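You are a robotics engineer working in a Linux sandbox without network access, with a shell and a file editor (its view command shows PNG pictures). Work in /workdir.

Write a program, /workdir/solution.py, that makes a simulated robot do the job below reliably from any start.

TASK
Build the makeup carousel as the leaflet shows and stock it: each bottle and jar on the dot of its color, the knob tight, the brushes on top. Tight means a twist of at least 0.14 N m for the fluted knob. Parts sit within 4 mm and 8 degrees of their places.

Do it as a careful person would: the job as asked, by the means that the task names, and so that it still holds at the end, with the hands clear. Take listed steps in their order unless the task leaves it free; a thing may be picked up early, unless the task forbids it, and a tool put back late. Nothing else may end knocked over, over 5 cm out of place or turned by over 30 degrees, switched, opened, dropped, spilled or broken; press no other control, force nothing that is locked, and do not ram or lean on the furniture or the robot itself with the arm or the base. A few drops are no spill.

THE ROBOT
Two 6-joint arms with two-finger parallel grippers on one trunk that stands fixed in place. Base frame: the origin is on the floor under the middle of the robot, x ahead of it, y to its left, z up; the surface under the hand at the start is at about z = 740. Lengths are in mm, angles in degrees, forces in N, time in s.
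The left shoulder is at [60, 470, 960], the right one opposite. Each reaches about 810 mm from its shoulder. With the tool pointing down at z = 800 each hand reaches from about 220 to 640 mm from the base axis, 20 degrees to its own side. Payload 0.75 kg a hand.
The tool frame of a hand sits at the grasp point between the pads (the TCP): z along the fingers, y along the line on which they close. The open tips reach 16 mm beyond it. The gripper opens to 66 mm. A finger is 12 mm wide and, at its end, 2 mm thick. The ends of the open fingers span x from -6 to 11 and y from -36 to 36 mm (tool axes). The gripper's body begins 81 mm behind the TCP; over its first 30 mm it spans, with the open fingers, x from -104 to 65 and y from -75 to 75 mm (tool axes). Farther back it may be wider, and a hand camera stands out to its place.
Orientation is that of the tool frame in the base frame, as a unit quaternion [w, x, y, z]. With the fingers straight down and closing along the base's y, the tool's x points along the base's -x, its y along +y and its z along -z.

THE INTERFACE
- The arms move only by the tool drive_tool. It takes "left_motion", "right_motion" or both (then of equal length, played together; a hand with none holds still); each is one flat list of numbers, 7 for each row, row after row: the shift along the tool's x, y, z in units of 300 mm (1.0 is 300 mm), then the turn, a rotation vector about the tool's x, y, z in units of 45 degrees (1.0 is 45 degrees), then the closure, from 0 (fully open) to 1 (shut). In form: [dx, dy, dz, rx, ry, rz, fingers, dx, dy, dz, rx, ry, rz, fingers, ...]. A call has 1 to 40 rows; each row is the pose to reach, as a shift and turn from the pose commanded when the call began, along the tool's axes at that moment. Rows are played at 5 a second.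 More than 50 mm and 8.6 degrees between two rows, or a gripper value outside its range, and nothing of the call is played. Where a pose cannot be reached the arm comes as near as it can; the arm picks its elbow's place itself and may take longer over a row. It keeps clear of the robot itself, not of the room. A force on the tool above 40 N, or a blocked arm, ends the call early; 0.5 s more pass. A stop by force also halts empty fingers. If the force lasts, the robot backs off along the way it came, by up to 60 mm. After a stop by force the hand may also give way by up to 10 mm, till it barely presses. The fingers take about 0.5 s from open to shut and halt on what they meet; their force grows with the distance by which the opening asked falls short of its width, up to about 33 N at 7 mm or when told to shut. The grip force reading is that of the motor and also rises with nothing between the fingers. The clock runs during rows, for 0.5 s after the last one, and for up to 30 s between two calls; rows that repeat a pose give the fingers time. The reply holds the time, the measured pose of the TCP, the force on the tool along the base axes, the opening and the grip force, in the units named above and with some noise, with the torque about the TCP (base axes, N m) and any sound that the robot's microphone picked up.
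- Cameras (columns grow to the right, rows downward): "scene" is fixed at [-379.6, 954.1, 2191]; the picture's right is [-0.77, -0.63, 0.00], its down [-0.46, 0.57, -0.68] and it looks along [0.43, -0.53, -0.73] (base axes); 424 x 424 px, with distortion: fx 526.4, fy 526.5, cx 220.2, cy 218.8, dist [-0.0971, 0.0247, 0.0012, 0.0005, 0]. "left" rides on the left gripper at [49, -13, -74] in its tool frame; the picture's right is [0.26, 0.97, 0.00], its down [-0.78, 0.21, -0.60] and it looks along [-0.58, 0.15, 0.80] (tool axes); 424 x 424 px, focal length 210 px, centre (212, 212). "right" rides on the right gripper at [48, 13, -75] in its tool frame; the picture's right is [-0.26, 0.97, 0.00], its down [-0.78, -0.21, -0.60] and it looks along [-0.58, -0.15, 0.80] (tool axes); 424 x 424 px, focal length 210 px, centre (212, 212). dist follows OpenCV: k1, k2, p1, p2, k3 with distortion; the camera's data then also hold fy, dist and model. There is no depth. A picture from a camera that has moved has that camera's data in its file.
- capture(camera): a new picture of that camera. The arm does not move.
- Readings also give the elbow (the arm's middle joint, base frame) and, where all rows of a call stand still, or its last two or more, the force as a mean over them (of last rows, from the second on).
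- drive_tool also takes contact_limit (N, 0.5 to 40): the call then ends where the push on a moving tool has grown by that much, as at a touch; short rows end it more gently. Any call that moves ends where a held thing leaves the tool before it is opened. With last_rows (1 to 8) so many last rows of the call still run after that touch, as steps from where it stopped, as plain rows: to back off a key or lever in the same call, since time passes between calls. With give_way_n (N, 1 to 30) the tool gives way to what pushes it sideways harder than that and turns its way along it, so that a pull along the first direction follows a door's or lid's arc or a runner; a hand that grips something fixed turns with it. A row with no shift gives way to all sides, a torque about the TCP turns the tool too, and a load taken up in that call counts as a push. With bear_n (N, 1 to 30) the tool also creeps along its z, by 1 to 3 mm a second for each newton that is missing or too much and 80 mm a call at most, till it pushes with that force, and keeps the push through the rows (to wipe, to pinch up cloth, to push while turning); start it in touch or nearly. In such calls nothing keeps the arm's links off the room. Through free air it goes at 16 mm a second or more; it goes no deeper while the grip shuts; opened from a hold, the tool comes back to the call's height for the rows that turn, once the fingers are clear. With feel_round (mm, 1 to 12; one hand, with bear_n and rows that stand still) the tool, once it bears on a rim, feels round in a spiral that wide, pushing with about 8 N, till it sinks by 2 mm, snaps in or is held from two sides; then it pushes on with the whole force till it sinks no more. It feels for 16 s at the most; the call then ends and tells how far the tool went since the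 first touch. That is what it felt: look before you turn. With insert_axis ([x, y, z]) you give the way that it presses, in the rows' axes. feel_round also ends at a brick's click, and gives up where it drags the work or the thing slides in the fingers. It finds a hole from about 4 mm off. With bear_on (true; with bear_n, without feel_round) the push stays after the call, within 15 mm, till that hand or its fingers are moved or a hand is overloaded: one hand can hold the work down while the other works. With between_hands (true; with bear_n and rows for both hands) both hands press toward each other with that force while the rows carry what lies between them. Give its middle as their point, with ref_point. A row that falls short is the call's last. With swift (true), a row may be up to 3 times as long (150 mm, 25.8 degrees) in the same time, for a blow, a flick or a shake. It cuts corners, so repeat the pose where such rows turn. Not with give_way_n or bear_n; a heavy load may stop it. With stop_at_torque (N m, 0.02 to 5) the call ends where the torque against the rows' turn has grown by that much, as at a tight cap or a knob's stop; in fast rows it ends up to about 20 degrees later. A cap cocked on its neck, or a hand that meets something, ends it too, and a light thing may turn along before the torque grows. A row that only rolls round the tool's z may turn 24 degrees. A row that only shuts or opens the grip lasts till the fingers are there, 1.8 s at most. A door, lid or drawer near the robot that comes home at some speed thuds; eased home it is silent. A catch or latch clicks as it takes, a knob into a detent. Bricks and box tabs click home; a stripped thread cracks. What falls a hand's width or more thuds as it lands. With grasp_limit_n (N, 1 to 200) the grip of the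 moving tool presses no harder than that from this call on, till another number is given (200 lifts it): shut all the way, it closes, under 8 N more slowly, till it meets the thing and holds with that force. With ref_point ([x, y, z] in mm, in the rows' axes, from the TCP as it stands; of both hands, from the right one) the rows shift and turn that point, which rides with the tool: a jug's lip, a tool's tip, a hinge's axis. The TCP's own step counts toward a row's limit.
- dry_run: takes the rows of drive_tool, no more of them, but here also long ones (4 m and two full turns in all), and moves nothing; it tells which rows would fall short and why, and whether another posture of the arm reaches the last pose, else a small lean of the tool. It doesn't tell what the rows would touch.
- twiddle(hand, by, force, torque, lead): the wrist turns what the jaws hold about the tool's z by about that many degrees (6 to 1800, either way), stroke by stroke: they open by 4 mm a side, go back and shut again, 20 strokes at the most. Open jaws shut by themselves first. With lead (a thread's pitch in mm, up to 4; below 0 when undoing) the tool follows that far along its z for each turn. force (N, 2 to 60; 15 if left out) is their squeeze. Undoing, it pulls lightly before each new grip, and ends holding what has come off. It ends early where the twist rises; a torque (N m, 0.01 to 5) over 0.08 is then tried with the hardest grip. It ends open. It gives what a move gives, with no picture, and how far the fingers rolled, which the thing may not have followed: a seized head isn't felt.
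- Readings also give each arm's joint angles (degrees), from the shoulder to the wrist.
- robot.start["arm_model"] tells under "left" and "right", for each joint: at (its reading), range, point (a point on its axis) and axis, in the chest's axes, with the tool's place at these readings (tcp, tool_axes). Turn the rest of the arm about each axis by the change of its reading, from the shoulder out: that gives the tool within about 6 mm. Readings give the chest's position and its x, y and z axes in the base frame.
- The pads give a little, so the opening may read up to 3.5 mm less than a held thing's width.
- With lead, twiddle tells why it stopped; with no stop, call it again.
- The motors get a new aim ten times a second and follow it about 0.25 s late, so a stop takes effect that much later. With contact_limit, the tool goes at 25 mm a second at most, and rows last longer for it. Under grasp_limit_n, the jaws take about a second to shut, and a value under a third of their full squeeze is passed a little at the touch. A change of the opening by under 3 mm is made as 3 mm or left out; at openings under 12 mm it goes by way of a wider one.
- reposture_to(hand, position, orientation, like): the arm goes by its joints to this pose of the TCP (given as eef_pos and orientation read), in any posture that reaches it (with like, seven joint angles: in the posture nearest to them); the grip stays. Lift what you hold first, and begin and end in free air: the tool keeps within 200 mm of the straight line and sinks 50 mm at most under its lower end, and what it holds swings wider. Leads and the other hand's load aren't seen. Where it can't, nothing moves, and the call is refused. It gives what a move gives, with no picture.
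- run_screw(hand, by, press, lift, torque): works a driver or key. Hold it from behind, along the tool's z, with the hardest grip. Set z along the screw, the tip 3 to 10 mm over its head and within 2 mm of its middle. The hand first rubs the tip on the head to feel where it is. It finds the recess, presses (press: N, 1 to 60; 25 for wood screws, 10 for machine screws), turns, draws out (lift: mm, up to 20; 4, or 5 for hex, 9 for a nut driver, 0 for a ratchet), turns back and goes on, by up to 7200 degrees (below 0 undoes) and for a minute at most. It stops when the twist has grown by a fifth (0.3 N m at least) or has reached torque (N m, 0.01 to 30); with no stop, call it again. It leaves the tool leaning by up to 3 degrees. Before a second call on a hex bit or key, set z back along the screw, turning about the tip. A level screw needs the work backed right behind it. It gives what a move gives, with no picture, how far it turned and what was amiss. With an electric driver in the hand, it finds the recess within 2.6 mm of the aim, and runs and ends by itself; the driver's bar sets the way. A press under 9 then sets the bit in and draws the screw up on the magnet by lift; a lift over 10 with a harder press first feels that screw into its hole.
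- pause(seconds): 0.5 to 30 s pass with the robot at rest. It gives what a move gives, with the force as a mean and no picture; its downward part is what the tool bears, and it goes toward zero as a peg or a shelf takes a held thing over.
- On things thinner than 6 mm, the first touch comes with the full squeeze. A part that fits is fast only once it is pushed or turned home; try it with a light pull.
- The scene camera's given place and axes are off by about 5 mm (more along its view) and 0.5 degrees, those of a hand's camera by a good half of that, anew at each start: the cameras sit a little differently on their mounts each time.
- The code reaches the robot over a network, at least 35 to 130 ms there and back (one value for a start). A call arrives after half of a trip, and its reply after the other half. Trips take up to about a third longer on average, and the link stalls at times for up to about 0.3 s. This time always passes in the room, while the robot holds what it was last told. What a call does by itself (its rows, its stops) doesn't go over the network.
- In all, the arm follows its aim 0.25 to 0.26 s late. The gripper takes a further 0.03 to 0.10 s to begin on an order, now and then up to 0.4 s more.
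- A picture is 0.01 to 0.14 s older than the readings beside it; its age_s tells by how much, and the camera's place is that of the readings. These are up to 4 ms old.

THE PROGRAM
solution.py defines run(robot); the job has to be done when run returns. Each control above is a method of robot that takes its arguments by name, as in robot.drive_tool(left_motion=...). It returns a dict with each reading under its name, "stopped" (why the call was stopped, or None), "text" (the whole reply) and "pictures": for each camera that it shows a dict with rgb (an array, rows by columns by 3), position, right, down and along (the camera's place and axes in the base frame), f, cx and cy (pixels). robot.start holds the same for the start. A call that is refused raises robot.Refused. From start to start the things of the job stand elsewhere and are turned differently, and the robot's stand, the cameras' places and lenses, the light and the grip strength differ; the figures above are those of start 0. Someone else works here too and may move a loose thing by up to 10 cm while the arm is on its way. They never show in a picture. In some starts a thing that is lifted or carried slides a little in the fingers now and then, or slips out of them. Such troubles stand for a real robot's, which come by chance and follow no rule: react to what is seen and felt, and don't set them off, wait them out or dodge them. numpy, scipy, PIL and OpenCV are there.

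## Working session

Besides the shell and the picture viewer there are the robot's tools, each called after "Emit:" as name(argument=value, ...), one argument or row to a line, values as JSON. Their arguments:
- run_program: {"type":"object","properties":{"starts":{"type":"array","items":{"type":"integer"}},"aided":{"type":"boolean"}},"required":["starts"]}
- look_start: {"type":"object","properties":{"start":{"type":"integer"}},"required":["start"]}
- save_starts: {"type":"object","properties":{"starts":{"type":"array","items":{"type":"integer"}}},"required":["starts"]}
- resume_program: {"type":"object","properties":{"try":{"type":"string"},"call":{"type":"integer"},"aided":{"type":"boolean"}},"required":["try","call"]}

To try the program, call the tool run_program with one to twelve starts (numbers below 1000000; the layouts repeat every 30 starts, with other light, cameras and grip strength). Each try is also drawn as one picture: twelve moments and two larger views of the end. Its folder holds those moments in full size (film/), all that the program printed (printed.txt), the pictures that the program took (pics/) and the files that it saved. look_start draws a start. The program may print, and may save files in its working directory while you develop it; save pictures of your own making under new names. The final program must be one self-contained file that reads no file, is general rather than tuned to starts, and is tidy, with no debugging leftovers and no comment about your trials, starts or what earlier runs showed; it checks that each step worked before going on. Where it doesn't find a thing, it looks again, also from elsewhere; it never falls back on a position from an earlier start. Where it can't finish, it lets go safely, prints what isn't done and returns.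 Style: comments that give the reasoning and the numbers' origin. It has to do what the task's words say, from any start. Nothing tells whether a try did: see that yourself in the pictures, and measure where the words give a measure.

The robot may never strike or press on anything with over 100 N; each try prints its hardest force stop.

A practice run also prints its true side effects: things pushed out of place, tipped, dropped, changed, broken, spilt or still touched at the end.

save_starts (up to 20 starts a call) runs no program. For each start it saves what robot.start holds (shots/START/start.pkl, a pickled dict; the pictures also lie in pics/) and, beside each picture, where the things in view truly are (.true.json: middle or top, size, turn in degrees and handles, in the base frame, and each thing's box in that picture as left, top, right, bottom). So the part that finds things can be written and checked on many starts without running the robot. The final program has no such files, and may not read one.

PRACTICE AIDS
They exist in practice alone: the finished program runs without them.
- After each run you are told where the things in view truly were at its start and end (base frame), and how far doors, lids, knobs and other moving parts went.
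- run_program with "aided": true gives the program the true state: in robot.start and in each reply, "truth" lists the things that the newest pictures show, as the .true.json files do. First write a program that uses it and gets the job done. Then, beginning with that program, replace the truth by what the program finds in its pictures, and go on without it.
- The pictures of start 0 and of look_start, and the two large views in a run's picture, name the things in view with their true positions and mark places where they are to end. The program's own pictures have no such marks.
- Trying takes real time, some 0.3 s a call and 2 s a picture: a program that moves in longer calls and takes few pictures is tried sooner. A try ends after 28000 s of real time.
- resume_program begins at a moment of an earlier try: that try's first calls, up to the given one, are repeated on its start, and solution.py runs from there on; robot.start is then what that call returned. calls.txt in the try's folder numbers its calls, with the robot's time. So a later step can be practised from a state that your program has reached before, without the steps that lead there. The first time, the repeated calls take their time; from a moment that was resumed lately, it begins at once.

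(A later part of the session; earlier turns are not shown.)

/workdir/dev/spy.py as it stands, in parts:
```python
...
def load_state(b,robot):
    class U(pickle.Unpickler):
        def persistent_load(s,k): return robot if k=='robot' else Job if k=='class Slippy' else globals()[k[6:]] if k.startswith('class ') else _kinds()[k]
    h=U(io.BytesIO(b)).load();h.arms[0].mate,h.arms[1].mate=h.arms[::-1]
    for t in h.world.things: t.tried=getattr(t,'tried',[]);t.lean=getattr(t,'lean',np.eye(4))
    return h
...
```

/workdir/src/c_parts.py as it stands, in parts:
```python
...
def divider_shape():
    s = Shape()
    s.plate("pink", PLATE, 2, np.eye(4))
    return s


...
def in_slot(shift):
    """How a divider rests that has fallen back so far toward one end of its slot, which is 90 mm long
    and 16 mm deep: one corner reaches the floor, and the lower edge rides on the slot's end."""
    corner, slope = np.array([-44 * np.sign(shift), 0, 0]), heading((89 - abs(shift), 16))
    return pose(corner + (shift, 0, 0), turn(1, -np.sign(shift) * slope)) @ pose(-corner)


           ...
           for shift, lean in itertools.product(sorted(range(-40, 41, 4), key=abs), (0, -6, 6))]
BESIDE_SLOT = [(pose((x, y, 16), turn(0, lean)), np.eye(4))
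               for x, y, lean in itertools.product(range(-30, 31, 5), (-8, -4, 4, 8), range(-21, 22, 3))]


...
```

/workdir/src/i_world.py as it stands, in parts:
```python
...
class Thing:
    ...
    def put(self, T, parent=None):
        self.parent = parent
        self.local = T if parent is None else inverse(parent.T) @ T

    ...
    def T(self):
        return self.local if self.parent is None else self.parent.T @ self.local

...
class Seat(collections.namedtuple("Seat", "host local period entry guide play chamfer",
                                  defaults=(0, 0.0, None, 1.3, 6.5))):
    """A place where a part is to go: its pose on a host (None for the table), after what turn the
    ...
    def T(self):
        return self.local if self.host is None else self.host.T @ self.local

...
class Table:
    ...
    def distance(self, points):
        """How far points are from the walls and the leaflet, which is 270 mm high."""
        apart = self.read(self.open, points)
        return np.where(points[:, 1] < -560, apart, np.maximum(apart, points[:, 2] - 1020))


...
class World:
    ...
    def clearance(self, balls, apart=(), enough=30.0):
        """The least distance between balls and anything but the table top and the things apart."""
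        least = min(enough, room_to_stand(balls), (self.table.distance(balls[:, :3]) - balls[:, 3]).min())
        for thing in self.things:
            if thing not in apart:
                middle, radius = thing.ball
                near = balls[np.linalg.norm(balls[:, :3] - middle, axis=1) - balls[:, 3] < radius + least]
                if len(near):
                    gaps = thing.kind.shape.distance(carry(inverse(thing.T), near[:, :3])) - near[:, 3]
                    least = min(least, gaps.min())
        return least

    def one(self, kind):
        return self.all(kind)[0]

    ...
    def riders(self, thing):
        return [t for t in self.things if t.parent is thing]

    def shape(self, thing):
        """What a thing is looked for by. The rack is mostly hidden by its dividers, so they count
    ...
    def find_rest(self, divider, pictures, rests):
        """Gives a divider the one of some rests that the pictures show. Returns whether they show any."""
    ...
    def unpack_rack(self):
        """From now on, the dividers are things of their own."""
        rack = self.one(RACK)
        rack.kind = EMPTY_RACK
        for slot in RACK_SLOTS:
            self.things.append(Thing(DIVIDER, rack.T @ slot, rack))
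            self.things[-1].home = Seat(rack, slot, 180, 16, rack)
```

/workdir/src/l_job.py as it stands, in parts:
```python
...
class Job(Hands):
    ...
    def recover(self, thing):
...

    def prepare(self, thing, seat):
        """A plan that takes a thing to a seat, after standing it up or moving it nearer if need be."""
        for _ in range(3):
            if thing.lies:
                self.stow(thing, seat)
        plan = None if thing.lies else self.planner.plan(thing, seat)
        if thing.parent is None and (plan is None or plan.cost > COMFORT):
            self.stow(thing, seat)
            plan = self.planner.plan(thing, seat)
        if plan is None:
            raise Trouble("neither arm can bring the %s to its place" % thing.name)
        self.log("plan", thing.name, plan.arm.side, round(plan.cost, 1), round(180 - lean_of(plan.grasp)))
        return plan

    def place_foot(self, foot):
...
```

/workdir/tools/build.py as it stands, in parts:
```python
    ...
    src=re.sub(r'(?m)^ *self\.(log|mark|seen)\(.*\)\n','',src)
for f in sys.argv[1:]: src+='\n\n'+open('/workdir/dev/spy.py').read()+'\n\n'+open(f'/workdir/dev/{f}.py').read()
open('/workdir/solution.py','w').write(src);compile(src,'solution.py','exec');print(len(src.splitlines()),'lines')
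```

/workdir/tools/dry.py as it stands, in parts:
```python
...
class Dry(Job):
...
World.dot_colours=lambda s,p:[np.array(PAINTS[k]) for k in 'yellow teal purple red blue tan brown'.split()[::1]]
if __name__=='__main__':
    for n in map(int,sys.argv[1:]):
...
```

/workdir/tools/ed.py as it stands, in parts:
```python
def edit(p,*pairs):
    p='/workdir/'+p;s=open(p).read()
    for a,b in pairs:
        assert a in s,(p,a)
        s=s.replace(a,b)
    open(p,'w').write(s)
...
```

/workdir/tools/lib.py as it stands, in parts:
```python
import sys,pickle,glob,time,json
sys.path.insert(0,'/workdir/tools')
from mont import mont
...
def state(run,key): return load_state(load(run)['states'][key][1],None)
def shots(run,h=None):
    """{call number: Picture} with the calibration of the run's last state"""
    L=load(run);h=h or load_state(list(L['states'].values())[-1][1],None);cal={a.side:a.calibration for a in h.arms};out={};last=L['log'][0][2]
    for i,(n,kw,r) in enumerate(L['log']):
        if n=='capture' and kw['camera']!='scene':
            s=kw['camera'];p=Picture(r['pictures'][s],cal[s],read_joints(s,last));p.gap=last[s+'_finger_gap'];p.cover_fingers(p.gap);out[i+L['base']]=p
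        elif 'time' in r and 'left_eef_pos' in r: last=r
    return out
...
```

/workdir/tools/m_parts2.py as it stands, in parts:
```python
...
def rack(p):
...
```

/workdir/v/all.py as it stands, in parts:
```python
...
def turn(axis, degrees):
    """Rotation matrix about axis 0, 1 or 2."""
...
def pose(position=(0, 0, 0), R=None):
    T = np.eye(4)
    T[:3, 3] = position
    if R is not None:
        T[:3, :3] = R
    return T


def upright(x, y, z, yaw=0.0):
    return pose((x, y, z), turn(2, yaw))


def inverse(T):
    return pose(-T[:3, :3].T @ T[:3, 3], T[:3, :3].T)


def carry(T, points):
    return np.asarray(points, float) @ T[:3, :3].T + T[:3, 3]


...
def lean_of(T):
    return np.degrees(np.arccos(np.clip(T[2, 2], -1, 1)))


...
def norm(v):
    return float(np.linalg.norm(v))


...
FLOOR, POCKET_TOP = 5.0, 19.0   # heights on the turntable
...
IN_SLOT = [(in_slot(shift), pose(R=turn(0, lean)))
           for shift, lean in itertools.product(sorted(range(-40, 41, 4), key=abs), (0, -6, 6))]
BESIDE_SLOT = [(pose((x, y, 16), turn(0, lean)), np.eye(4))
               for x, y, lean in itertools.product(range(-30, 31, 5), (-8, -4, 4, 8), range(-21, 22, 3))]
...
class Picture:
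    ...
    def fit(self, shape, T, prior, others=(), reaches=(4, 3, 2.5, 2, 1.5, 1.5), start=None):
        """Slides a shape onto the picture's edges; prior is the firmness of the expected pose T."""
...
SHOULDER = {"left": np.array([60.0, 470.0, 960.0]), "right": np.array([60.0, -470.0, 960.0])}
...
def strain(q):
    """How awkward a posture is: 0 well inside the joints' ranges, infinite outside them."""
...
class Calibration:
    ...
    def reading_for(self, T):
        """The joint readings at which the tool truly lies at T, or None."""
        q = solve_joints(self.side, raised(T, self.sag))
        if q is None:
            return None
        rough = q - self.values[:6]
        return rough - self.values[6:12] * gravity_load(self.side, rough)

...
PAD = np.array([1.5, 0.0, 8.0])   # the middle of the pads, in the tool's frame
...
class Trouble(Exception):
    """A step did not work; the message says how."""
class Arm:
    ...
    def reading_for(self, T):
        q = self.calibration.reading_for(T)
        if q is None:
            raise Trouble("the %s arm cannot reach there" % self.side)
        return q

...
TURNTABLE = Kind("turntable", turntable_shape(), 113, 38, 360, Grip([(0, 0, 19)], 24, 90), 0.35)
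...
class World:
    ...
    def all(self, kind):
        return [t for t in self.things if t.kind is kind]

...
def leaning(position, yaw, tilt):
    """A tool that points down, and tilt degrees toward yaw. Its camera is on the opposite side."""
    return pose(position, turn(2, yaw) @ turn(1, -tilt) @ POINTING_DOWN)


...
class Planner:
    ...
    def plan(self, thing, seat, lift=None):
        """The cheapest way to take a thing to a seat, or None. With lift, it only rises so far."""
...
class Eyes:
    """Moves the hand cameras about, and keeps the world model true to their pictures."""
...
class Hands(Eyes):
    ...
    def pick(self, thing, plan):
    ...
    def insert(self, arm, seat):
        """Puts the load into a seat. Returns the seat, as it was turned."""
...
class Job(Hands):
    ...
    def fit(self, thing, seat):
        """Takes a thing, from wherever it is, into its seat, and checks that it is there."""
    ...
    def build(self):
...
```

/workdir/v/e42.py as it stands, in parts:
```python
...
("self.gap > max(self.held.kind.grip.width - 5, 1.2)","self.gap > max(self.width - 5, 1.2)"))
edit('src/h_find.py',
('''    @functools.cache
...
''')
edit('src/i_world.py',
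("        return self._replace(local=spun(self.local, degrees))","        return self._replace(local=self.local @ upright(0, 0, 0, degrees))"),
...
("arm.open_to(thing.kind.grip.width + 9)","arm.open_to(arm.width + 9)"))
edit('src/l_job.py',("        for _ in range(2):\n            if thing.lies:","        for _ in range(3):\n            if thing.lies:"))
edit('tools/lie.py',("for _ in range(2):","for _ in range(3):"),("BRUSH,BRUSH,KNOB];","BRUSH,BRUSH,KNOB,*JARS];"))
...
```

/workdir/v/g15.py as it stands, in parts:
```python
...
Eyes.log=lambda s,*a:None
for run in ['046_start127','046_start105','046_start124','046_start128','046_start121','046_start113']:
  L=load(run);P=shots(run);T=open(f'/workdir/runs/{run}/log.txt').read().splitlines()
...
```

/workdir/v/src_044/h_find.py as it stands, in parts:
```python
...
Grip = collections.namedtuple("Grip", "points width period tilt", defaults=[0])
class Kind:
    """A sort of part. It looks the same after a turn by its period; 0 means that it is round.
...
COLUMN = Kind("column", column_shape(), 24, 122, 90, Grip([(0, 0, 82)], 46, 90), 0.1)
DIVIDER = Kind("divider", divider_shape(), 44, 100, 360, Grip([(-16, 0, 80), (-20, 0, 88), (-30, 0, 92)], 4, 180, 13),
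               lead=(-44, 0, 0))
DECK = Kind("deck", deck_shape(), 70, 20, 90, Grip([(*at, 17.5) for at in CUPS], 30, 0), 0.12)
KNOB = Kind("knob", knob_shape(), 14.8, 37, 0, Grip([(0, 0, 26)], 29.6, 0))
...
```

View /workdir/v/a.png

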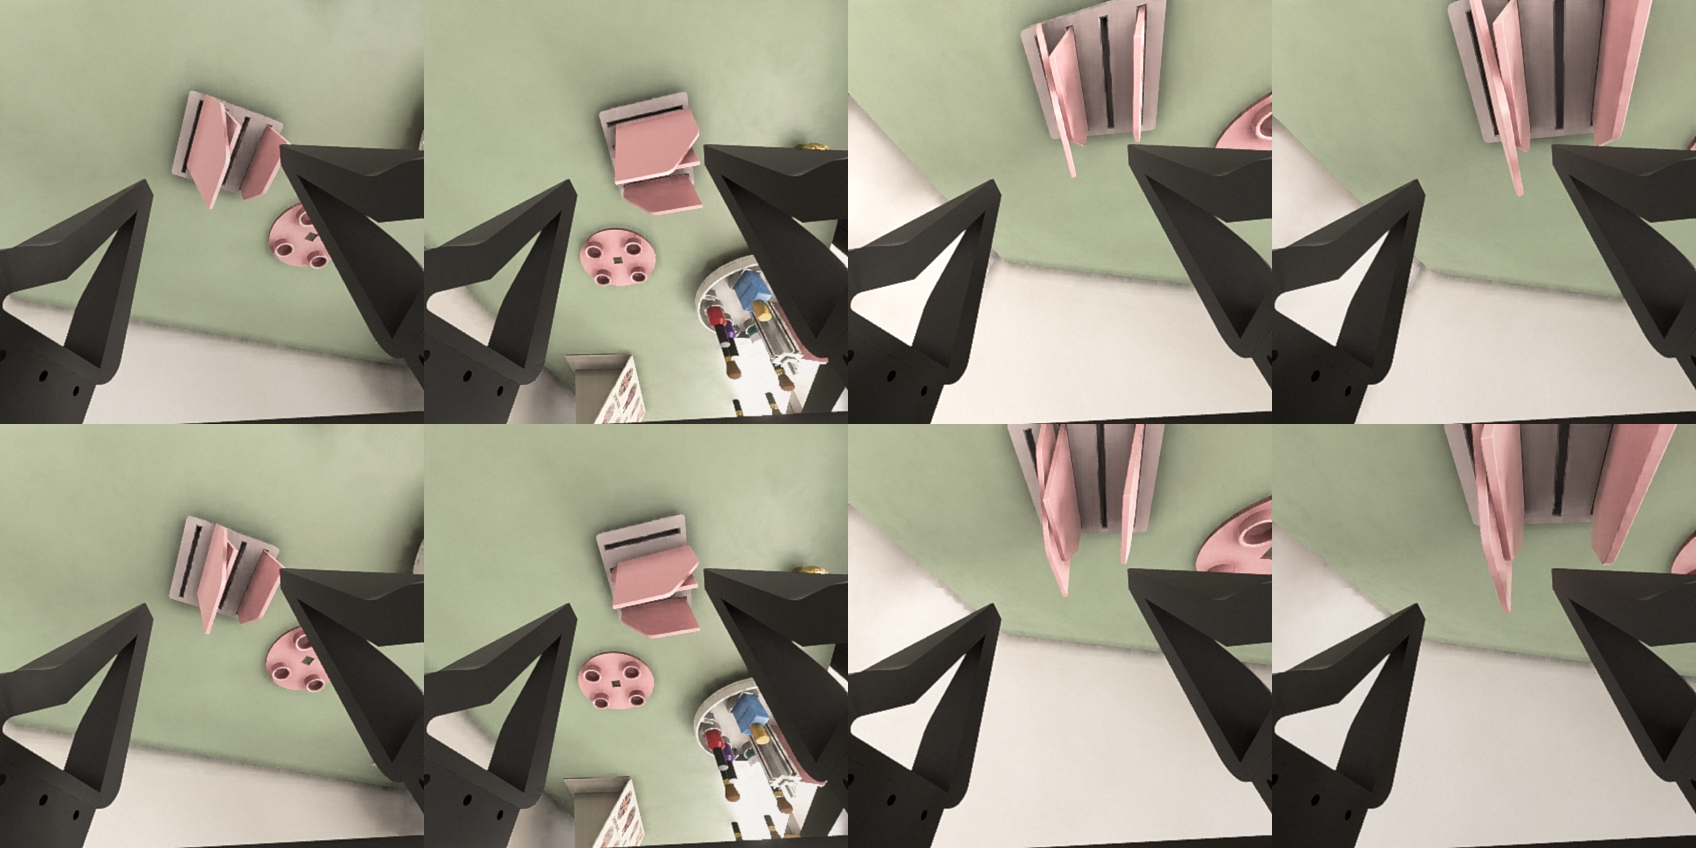

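```bash
cd /workdir && cat > v/e.py <<'E'
import sys,re;sys.path.insert(0,'tools')
from ed import edit
edit('src/i_world.py',('''gaps = thing.kind.shape.distance(carry(inverse(thing.T), near[:, :3])) - near[:, 3]''','''gaps = thing.kind.shape.distance(carry(inverse(thing.T @ thing.lean), near[:, :3])) - near[:, 3]'''))
E
python3 v/e.py; cat > v/g16.py <<'E'
import sys;sys.path.insert(0,'/workdir/tools')
from lib import *
Eyes.log=lambda s,*a:None
h=state('046_start127','trouble4');arm=h.arms[1];d=arm.held;arm.held=None;rack=d.home.host;d.put(d.home.T,rack)
P=shots('046_start127');ps=[P[k] for k in sorted(P) if k>514][:2]
h.world.find_rest(d,ps,IN_SLOT+BESIDE_SLOT)
for o in h.world.riders(rack):
    if o is not d: h.world.find_rest(o,ps,IN_SLOT)
tt=h.world.one(TURNTABLE)
for yaw in range(0,360,90):
    p=h.planner.plan(d,Seat(tt,upright(0,0,0,yaw)@upright(60.5,0,FLOOR),360,100,tt,chamfer=3.5));print(p and (round(p.cost,1),carry(p.grasp,PAD),round(180-lean_of(p.grasp)),h.planner.clearance(arm,arm.reading_for(d.T@p.grasp),17,[d])))
E
python3 v/g16.py; python3 tools/build.py res
```

```text
None
None
None
None
2733 lines
```

```bash
cd /workdir && cat >> v/g16.py <<'E'
for pt in [(-16,0,80),(-20,0,88),(-30,0,92),(-34,0,96),(-36,0,98),(-20,0,100)]:
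    r=[]
    for yaw in(0,180):
      for tilt in(-12,0,10,20,28,36):
        T=d.T@leaning(pt,yaw,tilt)@pose(-PAD);q=arm.calibration.reading_for(T)
        r.append(np.nan if strain(q)==np.inf else h.planner.clearance(arm,q,17,[d,*h.arms]))
    print(pt,np.round(r,1))
E
python3 v/g16.py
```

```text
None
None
None
None
(-16, 0, 80) [-1.9 -1.8 -2.  -1.7 -1.6 -1.8 -1.9 -1.8 -2.  -1.7 -1.6 -1.8]
(-20, 0, 88) [-1.8 -1.8 -1.9 -2.  -1.9 -1.9 -2.  -1.8 -1.8 -2.  -1.9 -1.9]
(-30, 0, 92) [2.8 1.6 1.3 0.8 0.7 0.8 0.3 0.9 1.4 2.6 2.6 2. ]
(-34, 0, 96) [8.4 7.2 6.4 6.  5.9 5.9 5.4 6.1 7.  8.1 7.9 6.9]
(-36, 0, 98) [11.1  9.9  9.2  8.8  8.6  8.7  8.2  8.9  9.7 10.9 10.6  9.7]
(-20, 0, 100) [ 0.1  0.4  1.3  2.4  1.6  0.4  1.8  0.4  0.1 -0.   0.4  1.2]
```

```bash
cd /workdir && cat > v/e.py <<'E'
import sys,re;sys.path.insert(0,'tools')
from ed import edit
edit('src/h_find.py',('''DIVIDER = Kind("divider", divider_shape(), 44, 100, 360, Grip([(-16, 0, 80), (-20, 0, 88), (-30, 0, 92)], 4, 180, 13),
               lead=(-44, 0, 0))
''','''DIVIDER = Kind("divider", divider_shape(), 44, 100, 360,
               Grip([(-16, 0, 80), (-20, 0, 88), (-30, 0, 92), (-34, 0, 96)], 4, 180, 13), lead=(-44, 0, 0))
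'''))
edit('src/c_parts.py',('''BESIDE_SLOT = [(pose((x, y, 16), turn(0, lean)), np.eye(4))
               for x, y, lean in itertools.product(range(-30, 31, 5), (-8, -4, 4, 8), range(-21, 22, 3))]
''','''BESIDE_SLOT = [(pose((x, y, 16), turn(0, way * lean)), np.eye(4))
               for x, y, lean, way in itertools.product(range(-30, 31, 5), (-8, -4, 4, 8), range(9, 25, 3), (1, -1))]
'''))
E
python3 v/e.py; python3 v/g16.py | head -4; cat > tools/dv.py <<'E'
"""plans for a divider that has fallen back crooked, on all layouts"""
from dry import *
def upto(n):
    j=Dry(n);real=j.fit_all
    class Stop(Exception): pass
    def fa(things,seats):
        things=list(things)
        if things[0].kind is DIVIDER: j.grooves=list(seats);raise Stop
        real(things,seats)
    j.fit_all=fa
    try: j.build()
    except Stop: pass
    del j.fit_all
    return j
if __name__=='__main__':
  for n in map(int,sys.argv[1:]):
    j=upto(n);things=list(j.world.all(DIVIDER));seats=j.grooves;rack=things[0].parent;out=[]
    def z(p): return '-' if p is None else '%d'%round(carry(p.grasp,PAD)[2])
    while things:
        plans=[[j.planner.plan(t,s) for s in seats] for t in things]
        costs=np.array([[p.cost if p else 100 for p in r] for r in plans])
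        a,b=max(zip(*linear_sum_assignment(costs)),key=lambda p:costs[p]%100)
        t=things.pop(a);s=seats.pop(b);home=t.T;r=[]
        for sh in(-28,-12,12,28):
            t.put(home@in_slot(sh),rack);r.append(z(j.planner.plan(t,s)))
        t.put(home,rack);out.append(z(plans[a][b])+':'+','.join(r));j.fit(t,s)
    print(n,round(norm(rack.spot-SHOULDER['right'][:2])),*out,flush=True)
E
cd tools; (timeout 560 python3 dv.py 0 1 2 3 4 5 6 7 8 9 10 11 12 13 14 > ../v/o1.txt 2>&1 &) ; timeout 560 python3 dv.py 15 16 17 18 19 20 21 22 23 24 25 26 27 28 29 > ../v/o2.txt 2>&1; sleep 8; cat ../v/o1.txt ../v/o2.txt
```

```text
None
None
None
None
0 438 88:80,80,80,80 88:80,80,80,80 80:80,80,80,80 80:80,80,80,80
1 440 88:80,80,80,80 80:80,80,80,80 80:80,80,80,80 80:80,80,80,80
2 506 88:80,80,80,80 88:80,80,80,80 80:80,80,80,80 80:80,80,80,80
3 512 88:80,80,80,80 80:80,80,80,80 80:80,80,80,80 80:80,80,80,80
4 585 88:80,80,80,80 88:80,80,80,80 80:80,80,80,80 80:80,80,80,80
5 471 80:80,80,80,80 88:80,80,80,80 80:80,80,80,80 80:80,80,80,80
6 487 88:80,80,80,80 88:80,80,80,80 80:80,80,80,80 80:80,80,80,80
7 424 88:80,80,80,80 88:80,80,80,80 80:80,80,80,80 80:80,80,80,80
8 596 88:80,80,80,80 88:80,80,80,80 80:80,80,80,80 80:80,80,80,80
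9 491 88:80,80,80,80 88:80,80,80,80 80:80,80,80,80 80:80,80,80,80
10 499 88:80,80,80,80 88:80,80,80,80 80:80,80,80,80 80:80,80,80,80
11 522 80:80,80,80,80 88:80,80,80,80 80:80,80,80,80 80:80,80,80,80
12 543 88:80,80,80,80 88:80,80,80,80 80:80,80,80,80 80:80,80,80,80
13 538 88:80,80,80,80 88:80,80,80,80 80:80,80,80,80 80:80,80,80,80
14 519 88:80,80,80,80 88:80,80,80,80 80:80,80,80,80 80:80,80,80,80
15 560 88:80,80,80,80 88:80,80,80,80 80:80,80,80,80 80:80,80,80,80
16 481 88:80,80,80,80 80:80,80,80,80 80:80,80,80,80 80:80,80,80,80
17 450 88:80,80,80,80 88:80,80,80,80 80:80,80,80,80 80:80,80,80,80
18 452 88:80,80,80,80 88:80,80,80,80 80:80,80,80,80 80:80,80,80,80
19 582 88:80,80,80,80 88:80,80,80,80 80:80,80,80,80 80:80,80,80,80
20 548 88:80,80,80,80 88:80,80,80,80 80:80,80,80,80 80:80,80,80,80
21 551 88:80,80,80,80 88:80,80,80,80 80:80,80,80,80 80:80,80,80,80
22 531 88:80,80,80,80 88:80,80,80,80 80:80,80,80,80 80:80,80,80,80
23 531 88:80,80,80,80 88:80,80,80,80 80:80,80,80,80 80:80,80,80,80
24 418 88:80,80,80,80 88:80,80,80,80 80:80,80,80,80 80:80,80,80,80
25 501 88:80,80,80,80 88:80,80,80,80 80:80,80,80,80 80:80,80,80,80
26 532 88:80,80,80,80 88:80,80,80,80 80:80,80,80,80 80:80,80,80,80
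27 518 88:80,80,80,80 88:80,80,80,80 80:80,80,80,80 80:80,80,80,80
28 502 88:80,80,80,80 88:80,80,80,80 80:80,80,80,80 80:80,80,80,80
29 537 88:80,80,80,80 88:80,80,80,80 80:80,80,80,80 80:80,80,80,80
```

```bash
cd /workdir && cat > v/e.py <<'E'
import sys,re;sys.path.insert(0,'tools')
from ed import edit
edit('src/i_world.py',('Seat(rack, slot, 180, 16, rack)','Seat(rack, slot, 360, 16, rack)'))
edit('src/l_job.py',('''    def prepare(self, thing, seat):
''','''    def put_back(self, divider):
        """Returns a divider to its slot. For that, it may be held by the corner that is to meet the column."""
        plan = self.planner.plan(divider, divider.home)
        if plan:
            self.pick(divider, plan)
            self.insert(plan.arm, divider.home)
            self.recover(divider)

    def prepare(self, thing, seat):
'''),('''            plan = self.planner.plan(thing, seat)
        if plan is None:
            raise Trouble("neither arm can bring''','''            plan = self.planner.plan(thing, seat)
        elif thing.home and plan is None:
            self.put_back(thing)
            plan = self.planner.plan(thing, seat)
        if plan is None:
            raise Trouble("neither arm can bring'''))
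edit('dev/spy.py',("t.lean=getattr(t,'lean',np.eye(4))","t.lean=getattr(t,'lean',np.eye(4));t.home=t.home and t.home._replace(period=360)"))
E
python3 v/e.py; echo "p=h.planner.plan(d,d.home);print(p and (p.cost,carry(p.grasp,PAD),180-lean_of(p.grasp)))" >> v/g16.py; python3 v/g16.py | tail -1; python3 tools/build.py res
```

```text
(np.float64(3.6457827105679317), array([-34.,   0.,  96.]), np.float64(10.000000000000028))
2744 lines
```

Emit:
resume_program(
  try="046_start127",
  call=514,
  aided=true,
)

```text
start 127: the program ran to its end; ended at 1351 s after 311 calls; force stops 0; side effects: none; picture: runs/050_start127/film.png
truly, at the start (base frame, mm): carousel foot middle [425.0, 47.0, 766.0], turned -71.0 degrees; glide ring middle [399.0, -121.0, 746.0], turned -58.0 degrees; big turntable middle [465.0, 392.0, 759.0], turned -164.0 degrees; nail lacquer middle [244.0, -393.0, 777.0], turned 179.0 degrees; nail lacquer middle [373.0, -419.0, 777.0], turned 89.0 degrees; balm jar middle [278.0, -216.0, 760.0], turned -48.0 degrees; balm jar middle [277.0, -53.0, 760.0], turned -126.0 degrees; foundation bottle middle [467.0, -453.0, 781.0], turned -69.0 degrees; foundation bottle middle [572.0, 151.0, 781.0], turned -144.0 degrees; perfume bottle middle [398.0, -243.0, 779.0], turned 176.0 degrees; grooved column middle [254.0, 163.0, 801.0], turned 26.0 degrees; divider middle [468.0, -303.0, 794.0], turned -3.0 degrees; divider middle [467.0, -331.0, 794.0], turned 177.0 degrees; divider middle [465.0, -359.0, 794.0], turned -3.0 degrees; divider middle [464.0, -387.0, 794.0], turned 177.0 degrees; top deck middle [569.0, -159.0, 750.0], turned -7.0 degrees
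truly, at the end (base frame, mm): big turntable middle [333.0, -26.0, 785.0], turned 63.0 degrees; nail lacquer middle [414.0, -26.0, 808.0], turned 92.0 degrees; nail lacquer middle [398.0, 22.0, 808.0], turned 55.0 degrees; balm jar middle [334.0, 56.0, 791.0], turned 55.0 degrees; balm jar middle [285.0, 40.0, 791.0], turned -111.0 degrees; foundation bottle middle [252.0, -25.0, 812.0], turned -27.0 degrees; foundation bottle middle [268.0, -73.0, 812.0], turned 152.0 degrees; perfume bottle middle [357.0, -99.0, 810.0], turned 63.0 degrees; grooved column middle [333.0, -26.0, 832.0], turned -27.0 degrees; divider middle [470.0, -304.0, 794.0], turned -1.0 degrees; divider middle [280.0, 2.0, 821.0], turned 153.0 degrees; divider middle [469.0, -355.0, 794.0], turned -1.0 degrees; divider middle [469.0, -388.0, 794.0], turned 178.0 degrees; top deck middle [569.0, -159.0, 750.0], turned -7.0 degrees; kabuki brush middle [370.0, 570.0, 775.0], turned 171.0 degrees; kabuki brush middle [389.0, 199.0, 775.0], turned -54.0 degrees
248 Try 6 with the divider: the divider does not go into its place.
310 Try 7 with the divider: neither arm can bring the divider to its place.
END Trouble('the divider would not go into its place') ['persist']
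```

```bash
cd /workdir && grep -v "spot rack" runs/050_start127/log.txt | cut -c1-170 | awk 'NR<=16 || /SAY|lean|grip|plan/' | head -40; grep -v "spot rack" runs/050_start127/log.txt | cut -c1-170 | tail -22 | head -14
```

```text
7 lean True [array([10., -4., 16., 18.,  0.,  0.]), array([ 0., -0.,  0., -6., -0.,  0.]), array([0., 0., 0., 0., 0., 0.])]
16 grip 2.9 [ 0.46  0.33  0.08  0.15 -0.22 -0.03]
19 held right [ 0.   -0.18  0.   -0.06  0.   -0.05] 1.0 0.27
22 held right [-0.    0.01 -0.    0.2   0.   -0.18] 1.0 0.16
22 lie [ 0.07 -0.94  7.63 -0.11 -0.03  0.07] 0.0 [0.6, -0.3, 3.1]
23 lowered -2 [-0.34 -0.73 -0.16 -0.07 -0.04  0.17] [0.5, 0.7, 7.5]
25 held right [-0.    0.01 -0.   -0.03  0.    0.05] 1.0 0.15
25 lie [ 0.59 -1.08 -0.01 -0.17 -0.28  0.15] 0.0 [-4.2, -0.9, -1.7]
32 lean True [array([-0.,  0.,  0.,  0.,  0.,  0.]), array([-0.,  0.,  0., -6., -0.,  0.]), array([-0.,  0.,  0.,  0.,  0.,  0.])]
32 SAY Try 1 with the divider: neither arm can bring the divider to its place.
33 MARK trouble1 39 4 128
37 lean True [array([0., 0., 0., 0., 0., 0.]), array([ 0.,  0.,  0., -6., -0.,  0.]), array([0., 0., 0., 0., 0., 0.])]
48 grip 2.9 [-1.07  0.61  0.63  0.13 -0.26  0.09]
50 held right [ 0.   -0.14  0.   -0.15  0.   -0.2 ] 0.96 0.28
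56 held right [ 0.   -0.   -0.    0.12 -0.   -0.01] 0.96 0.15
56 lie [-0.59  0.    7.   -0.15  0.22 -0.18] 0.0 [1.9, 0.2, 3.4]
66 lean True [array([0., 0., 0., 0., 0., 0.]), array([ 0.,  0.,  0., -6., -0.,  0.]), array([-0.,  0.,  0.,  0.,  0.,  0.])]
66 SAY Try 2 with the divider: neither arm can bring the divider to its place.
71 lean True [array([ 0.,  0.,  0.,  0.,  0., -0.]), array([ 0.,  0.,  0., -6., -0., -0.]), array([-0., -0.,  0.,  0.,  0., -0.])]
80 grip 2.9 [ 0.15 -0.08  0.78  0.16 -0.09 -0.05]
95 lean True [array([0., 0., 0., 0., 0., 0.]), array([ 0.,  0.,  0., -6., -0., -0.]), array([0., 0., 0., 0., 0., 0.])]
95 SAY Try 3 with the divider: neither arm can bring the divider to its place.
100 lean True [array([0., 0., 0., 0., 0., 0.]), array([ 0.,  0.,  0., -6., -0.,  0.]), array([0., 0., 0., 0., 0., 0.])]
109 grip 2.9 [ 0.94 -0.26  0.95 -0.01  0.03 -0.29]
125 lean True [array([0., 0., 0., 0., 0., 0.]), array([ 0.,  0.,  0., -6., -0.,  0.]), array([0., 0., 0., 0., 0., 0.])]
125 SAY Try 4 with the divider: neither arm can bring the divider to its place.
130 lean True [array([0., 0., 0., 0., 0., 0.]), array([ 0.,  0.,  0., -6.,  0., -0.]), array([0., 0., 0., 0., 0., 0.])]
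140 grip 2.9 [-1.03  0.47  0.76 -0.08 -0.34 -0.09]
155 lean True [array([ 0.,  0.,  0.,  0.,  0., -0.]), array([ 0.,  0.,  0., -6.,  0., -0.]), array([ 0.,  0.,  0.,  0.,  0., -0.])]
155 SAY Try 5 with the divider: neither arm can bring the divider to its place.
160 lean True [array([0., 0., 0., 0., 0., 0.]), array([ 0.,  0.,  0., -6., -0.,  0.]), array([0., 0., 0., 0., 0., 0.])]
169 grip 2.9 [ 0.42 -0.44  0.48  0.05 -0.25  0.15]
248 SAY Try 6 with the divider: the divider does not go into its place.
295 grip 2.9 [ 0.48 -0.44  1.1   0.12 -0.02  0.31]
310 lean True [array([-0.,  0.,  0.,  0.,  0.,  0.]), array([ 0.,  0.,  0., -6.,  0., -0.]), array([ 0.,  0.,  0.,  0.,  0., -0.])]
310 SAY Try 7 with the divider: neither arm can bring the divider to its place.
    job.recover(d);s=min(seats,key=lambda s:getattr(job.planner.plan(d,s),'cost',99));job.persist(job.fit,d,s)
284 lie [-4.27 -0.96  7.77 -0.35  1.08  0.54] 0.0 [-4.1, -1.2, 0.6]
295 grip 2.9 [ 0.48 -0.44  1.1   0.12 -0.02  0.31]
297 held right [ 0.   -0.19  0.   -0.17  0.    0.  ] 0.96 0.31
300 held right [-0.    0.04  0.   -0.04 -0.   -0.14] 0.9 0.17
300 lie [-0.35 -0.01  7.65 -0.03  0.05  0.2 ] 0.0 [1.3, 0.4, 3.7]
301 lowered -2 [-0.41  0.26  0.08 -0.05  0.17  0.25] [-2.3, -1.3, 9.3]
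303 held right [-0.    0.23  0.    0.13 -0.    0.21] 0.98 0.15
303 lie [-0.51 -0.04  0.31 -0.04  0.17 -0.03] 0.0 [-5.3, -1.6, -0.4]
310 lean True [array([-0.,  0.,  0.,  0.,  0.,  0.]), array([ 0.,  0.,  0., -6.,  0., -0.]), array([ 0.,  0.,  0.,  0.,  0., -0.])]
310 SAY Try 7 with the divider: neither arm can bring the divider to its place.
311 MARK trouble7 355 21 131
311 Traceback (most recent call last):
  File "solution.py", line 2727, in harness
    try: body(robot)
```

```bash
cd /workdir; ls; ls src tools dev v | head -150; wc -l src/*.py
```

```text
dev
pics
runs
shots
solution.py
src
start0
tools
v
dev:
body.py
crook.py
drop.py
e1.py
e2.py
e3.py
e4.py
e5.py
e6.py
e7.py
e8.py
full.py
knob.py
res.py
slip.py
spy.py
survey.py
sv.py

src:
a_head.py
b_shape.py
c_parts.py
d_view.py
e_kin.py
f_cal.py
g_arm.py
h_find.py
i_world.py
j_plan.py
k_hands.py
l_job.py

tools:
ba.py
base0.py
bench.py
build.py
c1.py
c2.py
c3.py
c4.py
c5.py
c6.py
c7.py
c8.py
cal16left.pkl
cal_008_start16.pkl
cal_008_start18.pkl
cut.py
dry.py
dv.py
ed.py
jumps.py
lg.sh
lib.py
lie.py
m_cal.py
m_cp.py
m_err.py
m_err2.py
m_parts.py
m_parts2.py
m_tt.py
maps.py
margins.py
mont.py
opt.py
p.py
rec.py
rs.py
shapefit.py
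stats.py
t1.py
t10.py
t11.py
t12.py
t13.py
t14.py
t2.py
t3.py
t4.py
t5.py
t6.py
t7.py
t8.py
t9.py
tt.pkl

v:
a.png
all.py
b.png
brushes.pkl
c1.pkl
d0.txt
d1.py
d1.txt
d2.py
d3.py
d4.py
d5.py
d6.py
d7.py
d8.py
decks.pkl
dryA.txt
dryB.txt
e.py
e1.py
e2.py
e3.py
e4.py
e42.py
e43.py
e5.py
e6.py
e7.py
f1.py
f2.py
f3.py
f4.py
f5.py
final_045.py
g1.py
g10.py
g11.py
g12.py
g13.py
g14.py
g15.py
g16.py
g2.py
g3.py
g4.py
g5.py
g6.py
g7.py
g8.py
g9.py
h1.py
h10.py
h2.py
h3.py
h3a.txt
h3b.txt
h4.py
h5.py
h6.py
   117 src/a_head.py
   160 src/b_shape.py
   214 src/c_parts.py
   219 src/d_view.py
    87 src/e_kin.py
    87 src/f_cal.py
   192 src/g_arm.py
   214 src/h_find.py
   301 src/i_world.py
   328 src/j_plan.py
   411 src/k_hands.py
   355 src/l_job.py
  2685 total
```

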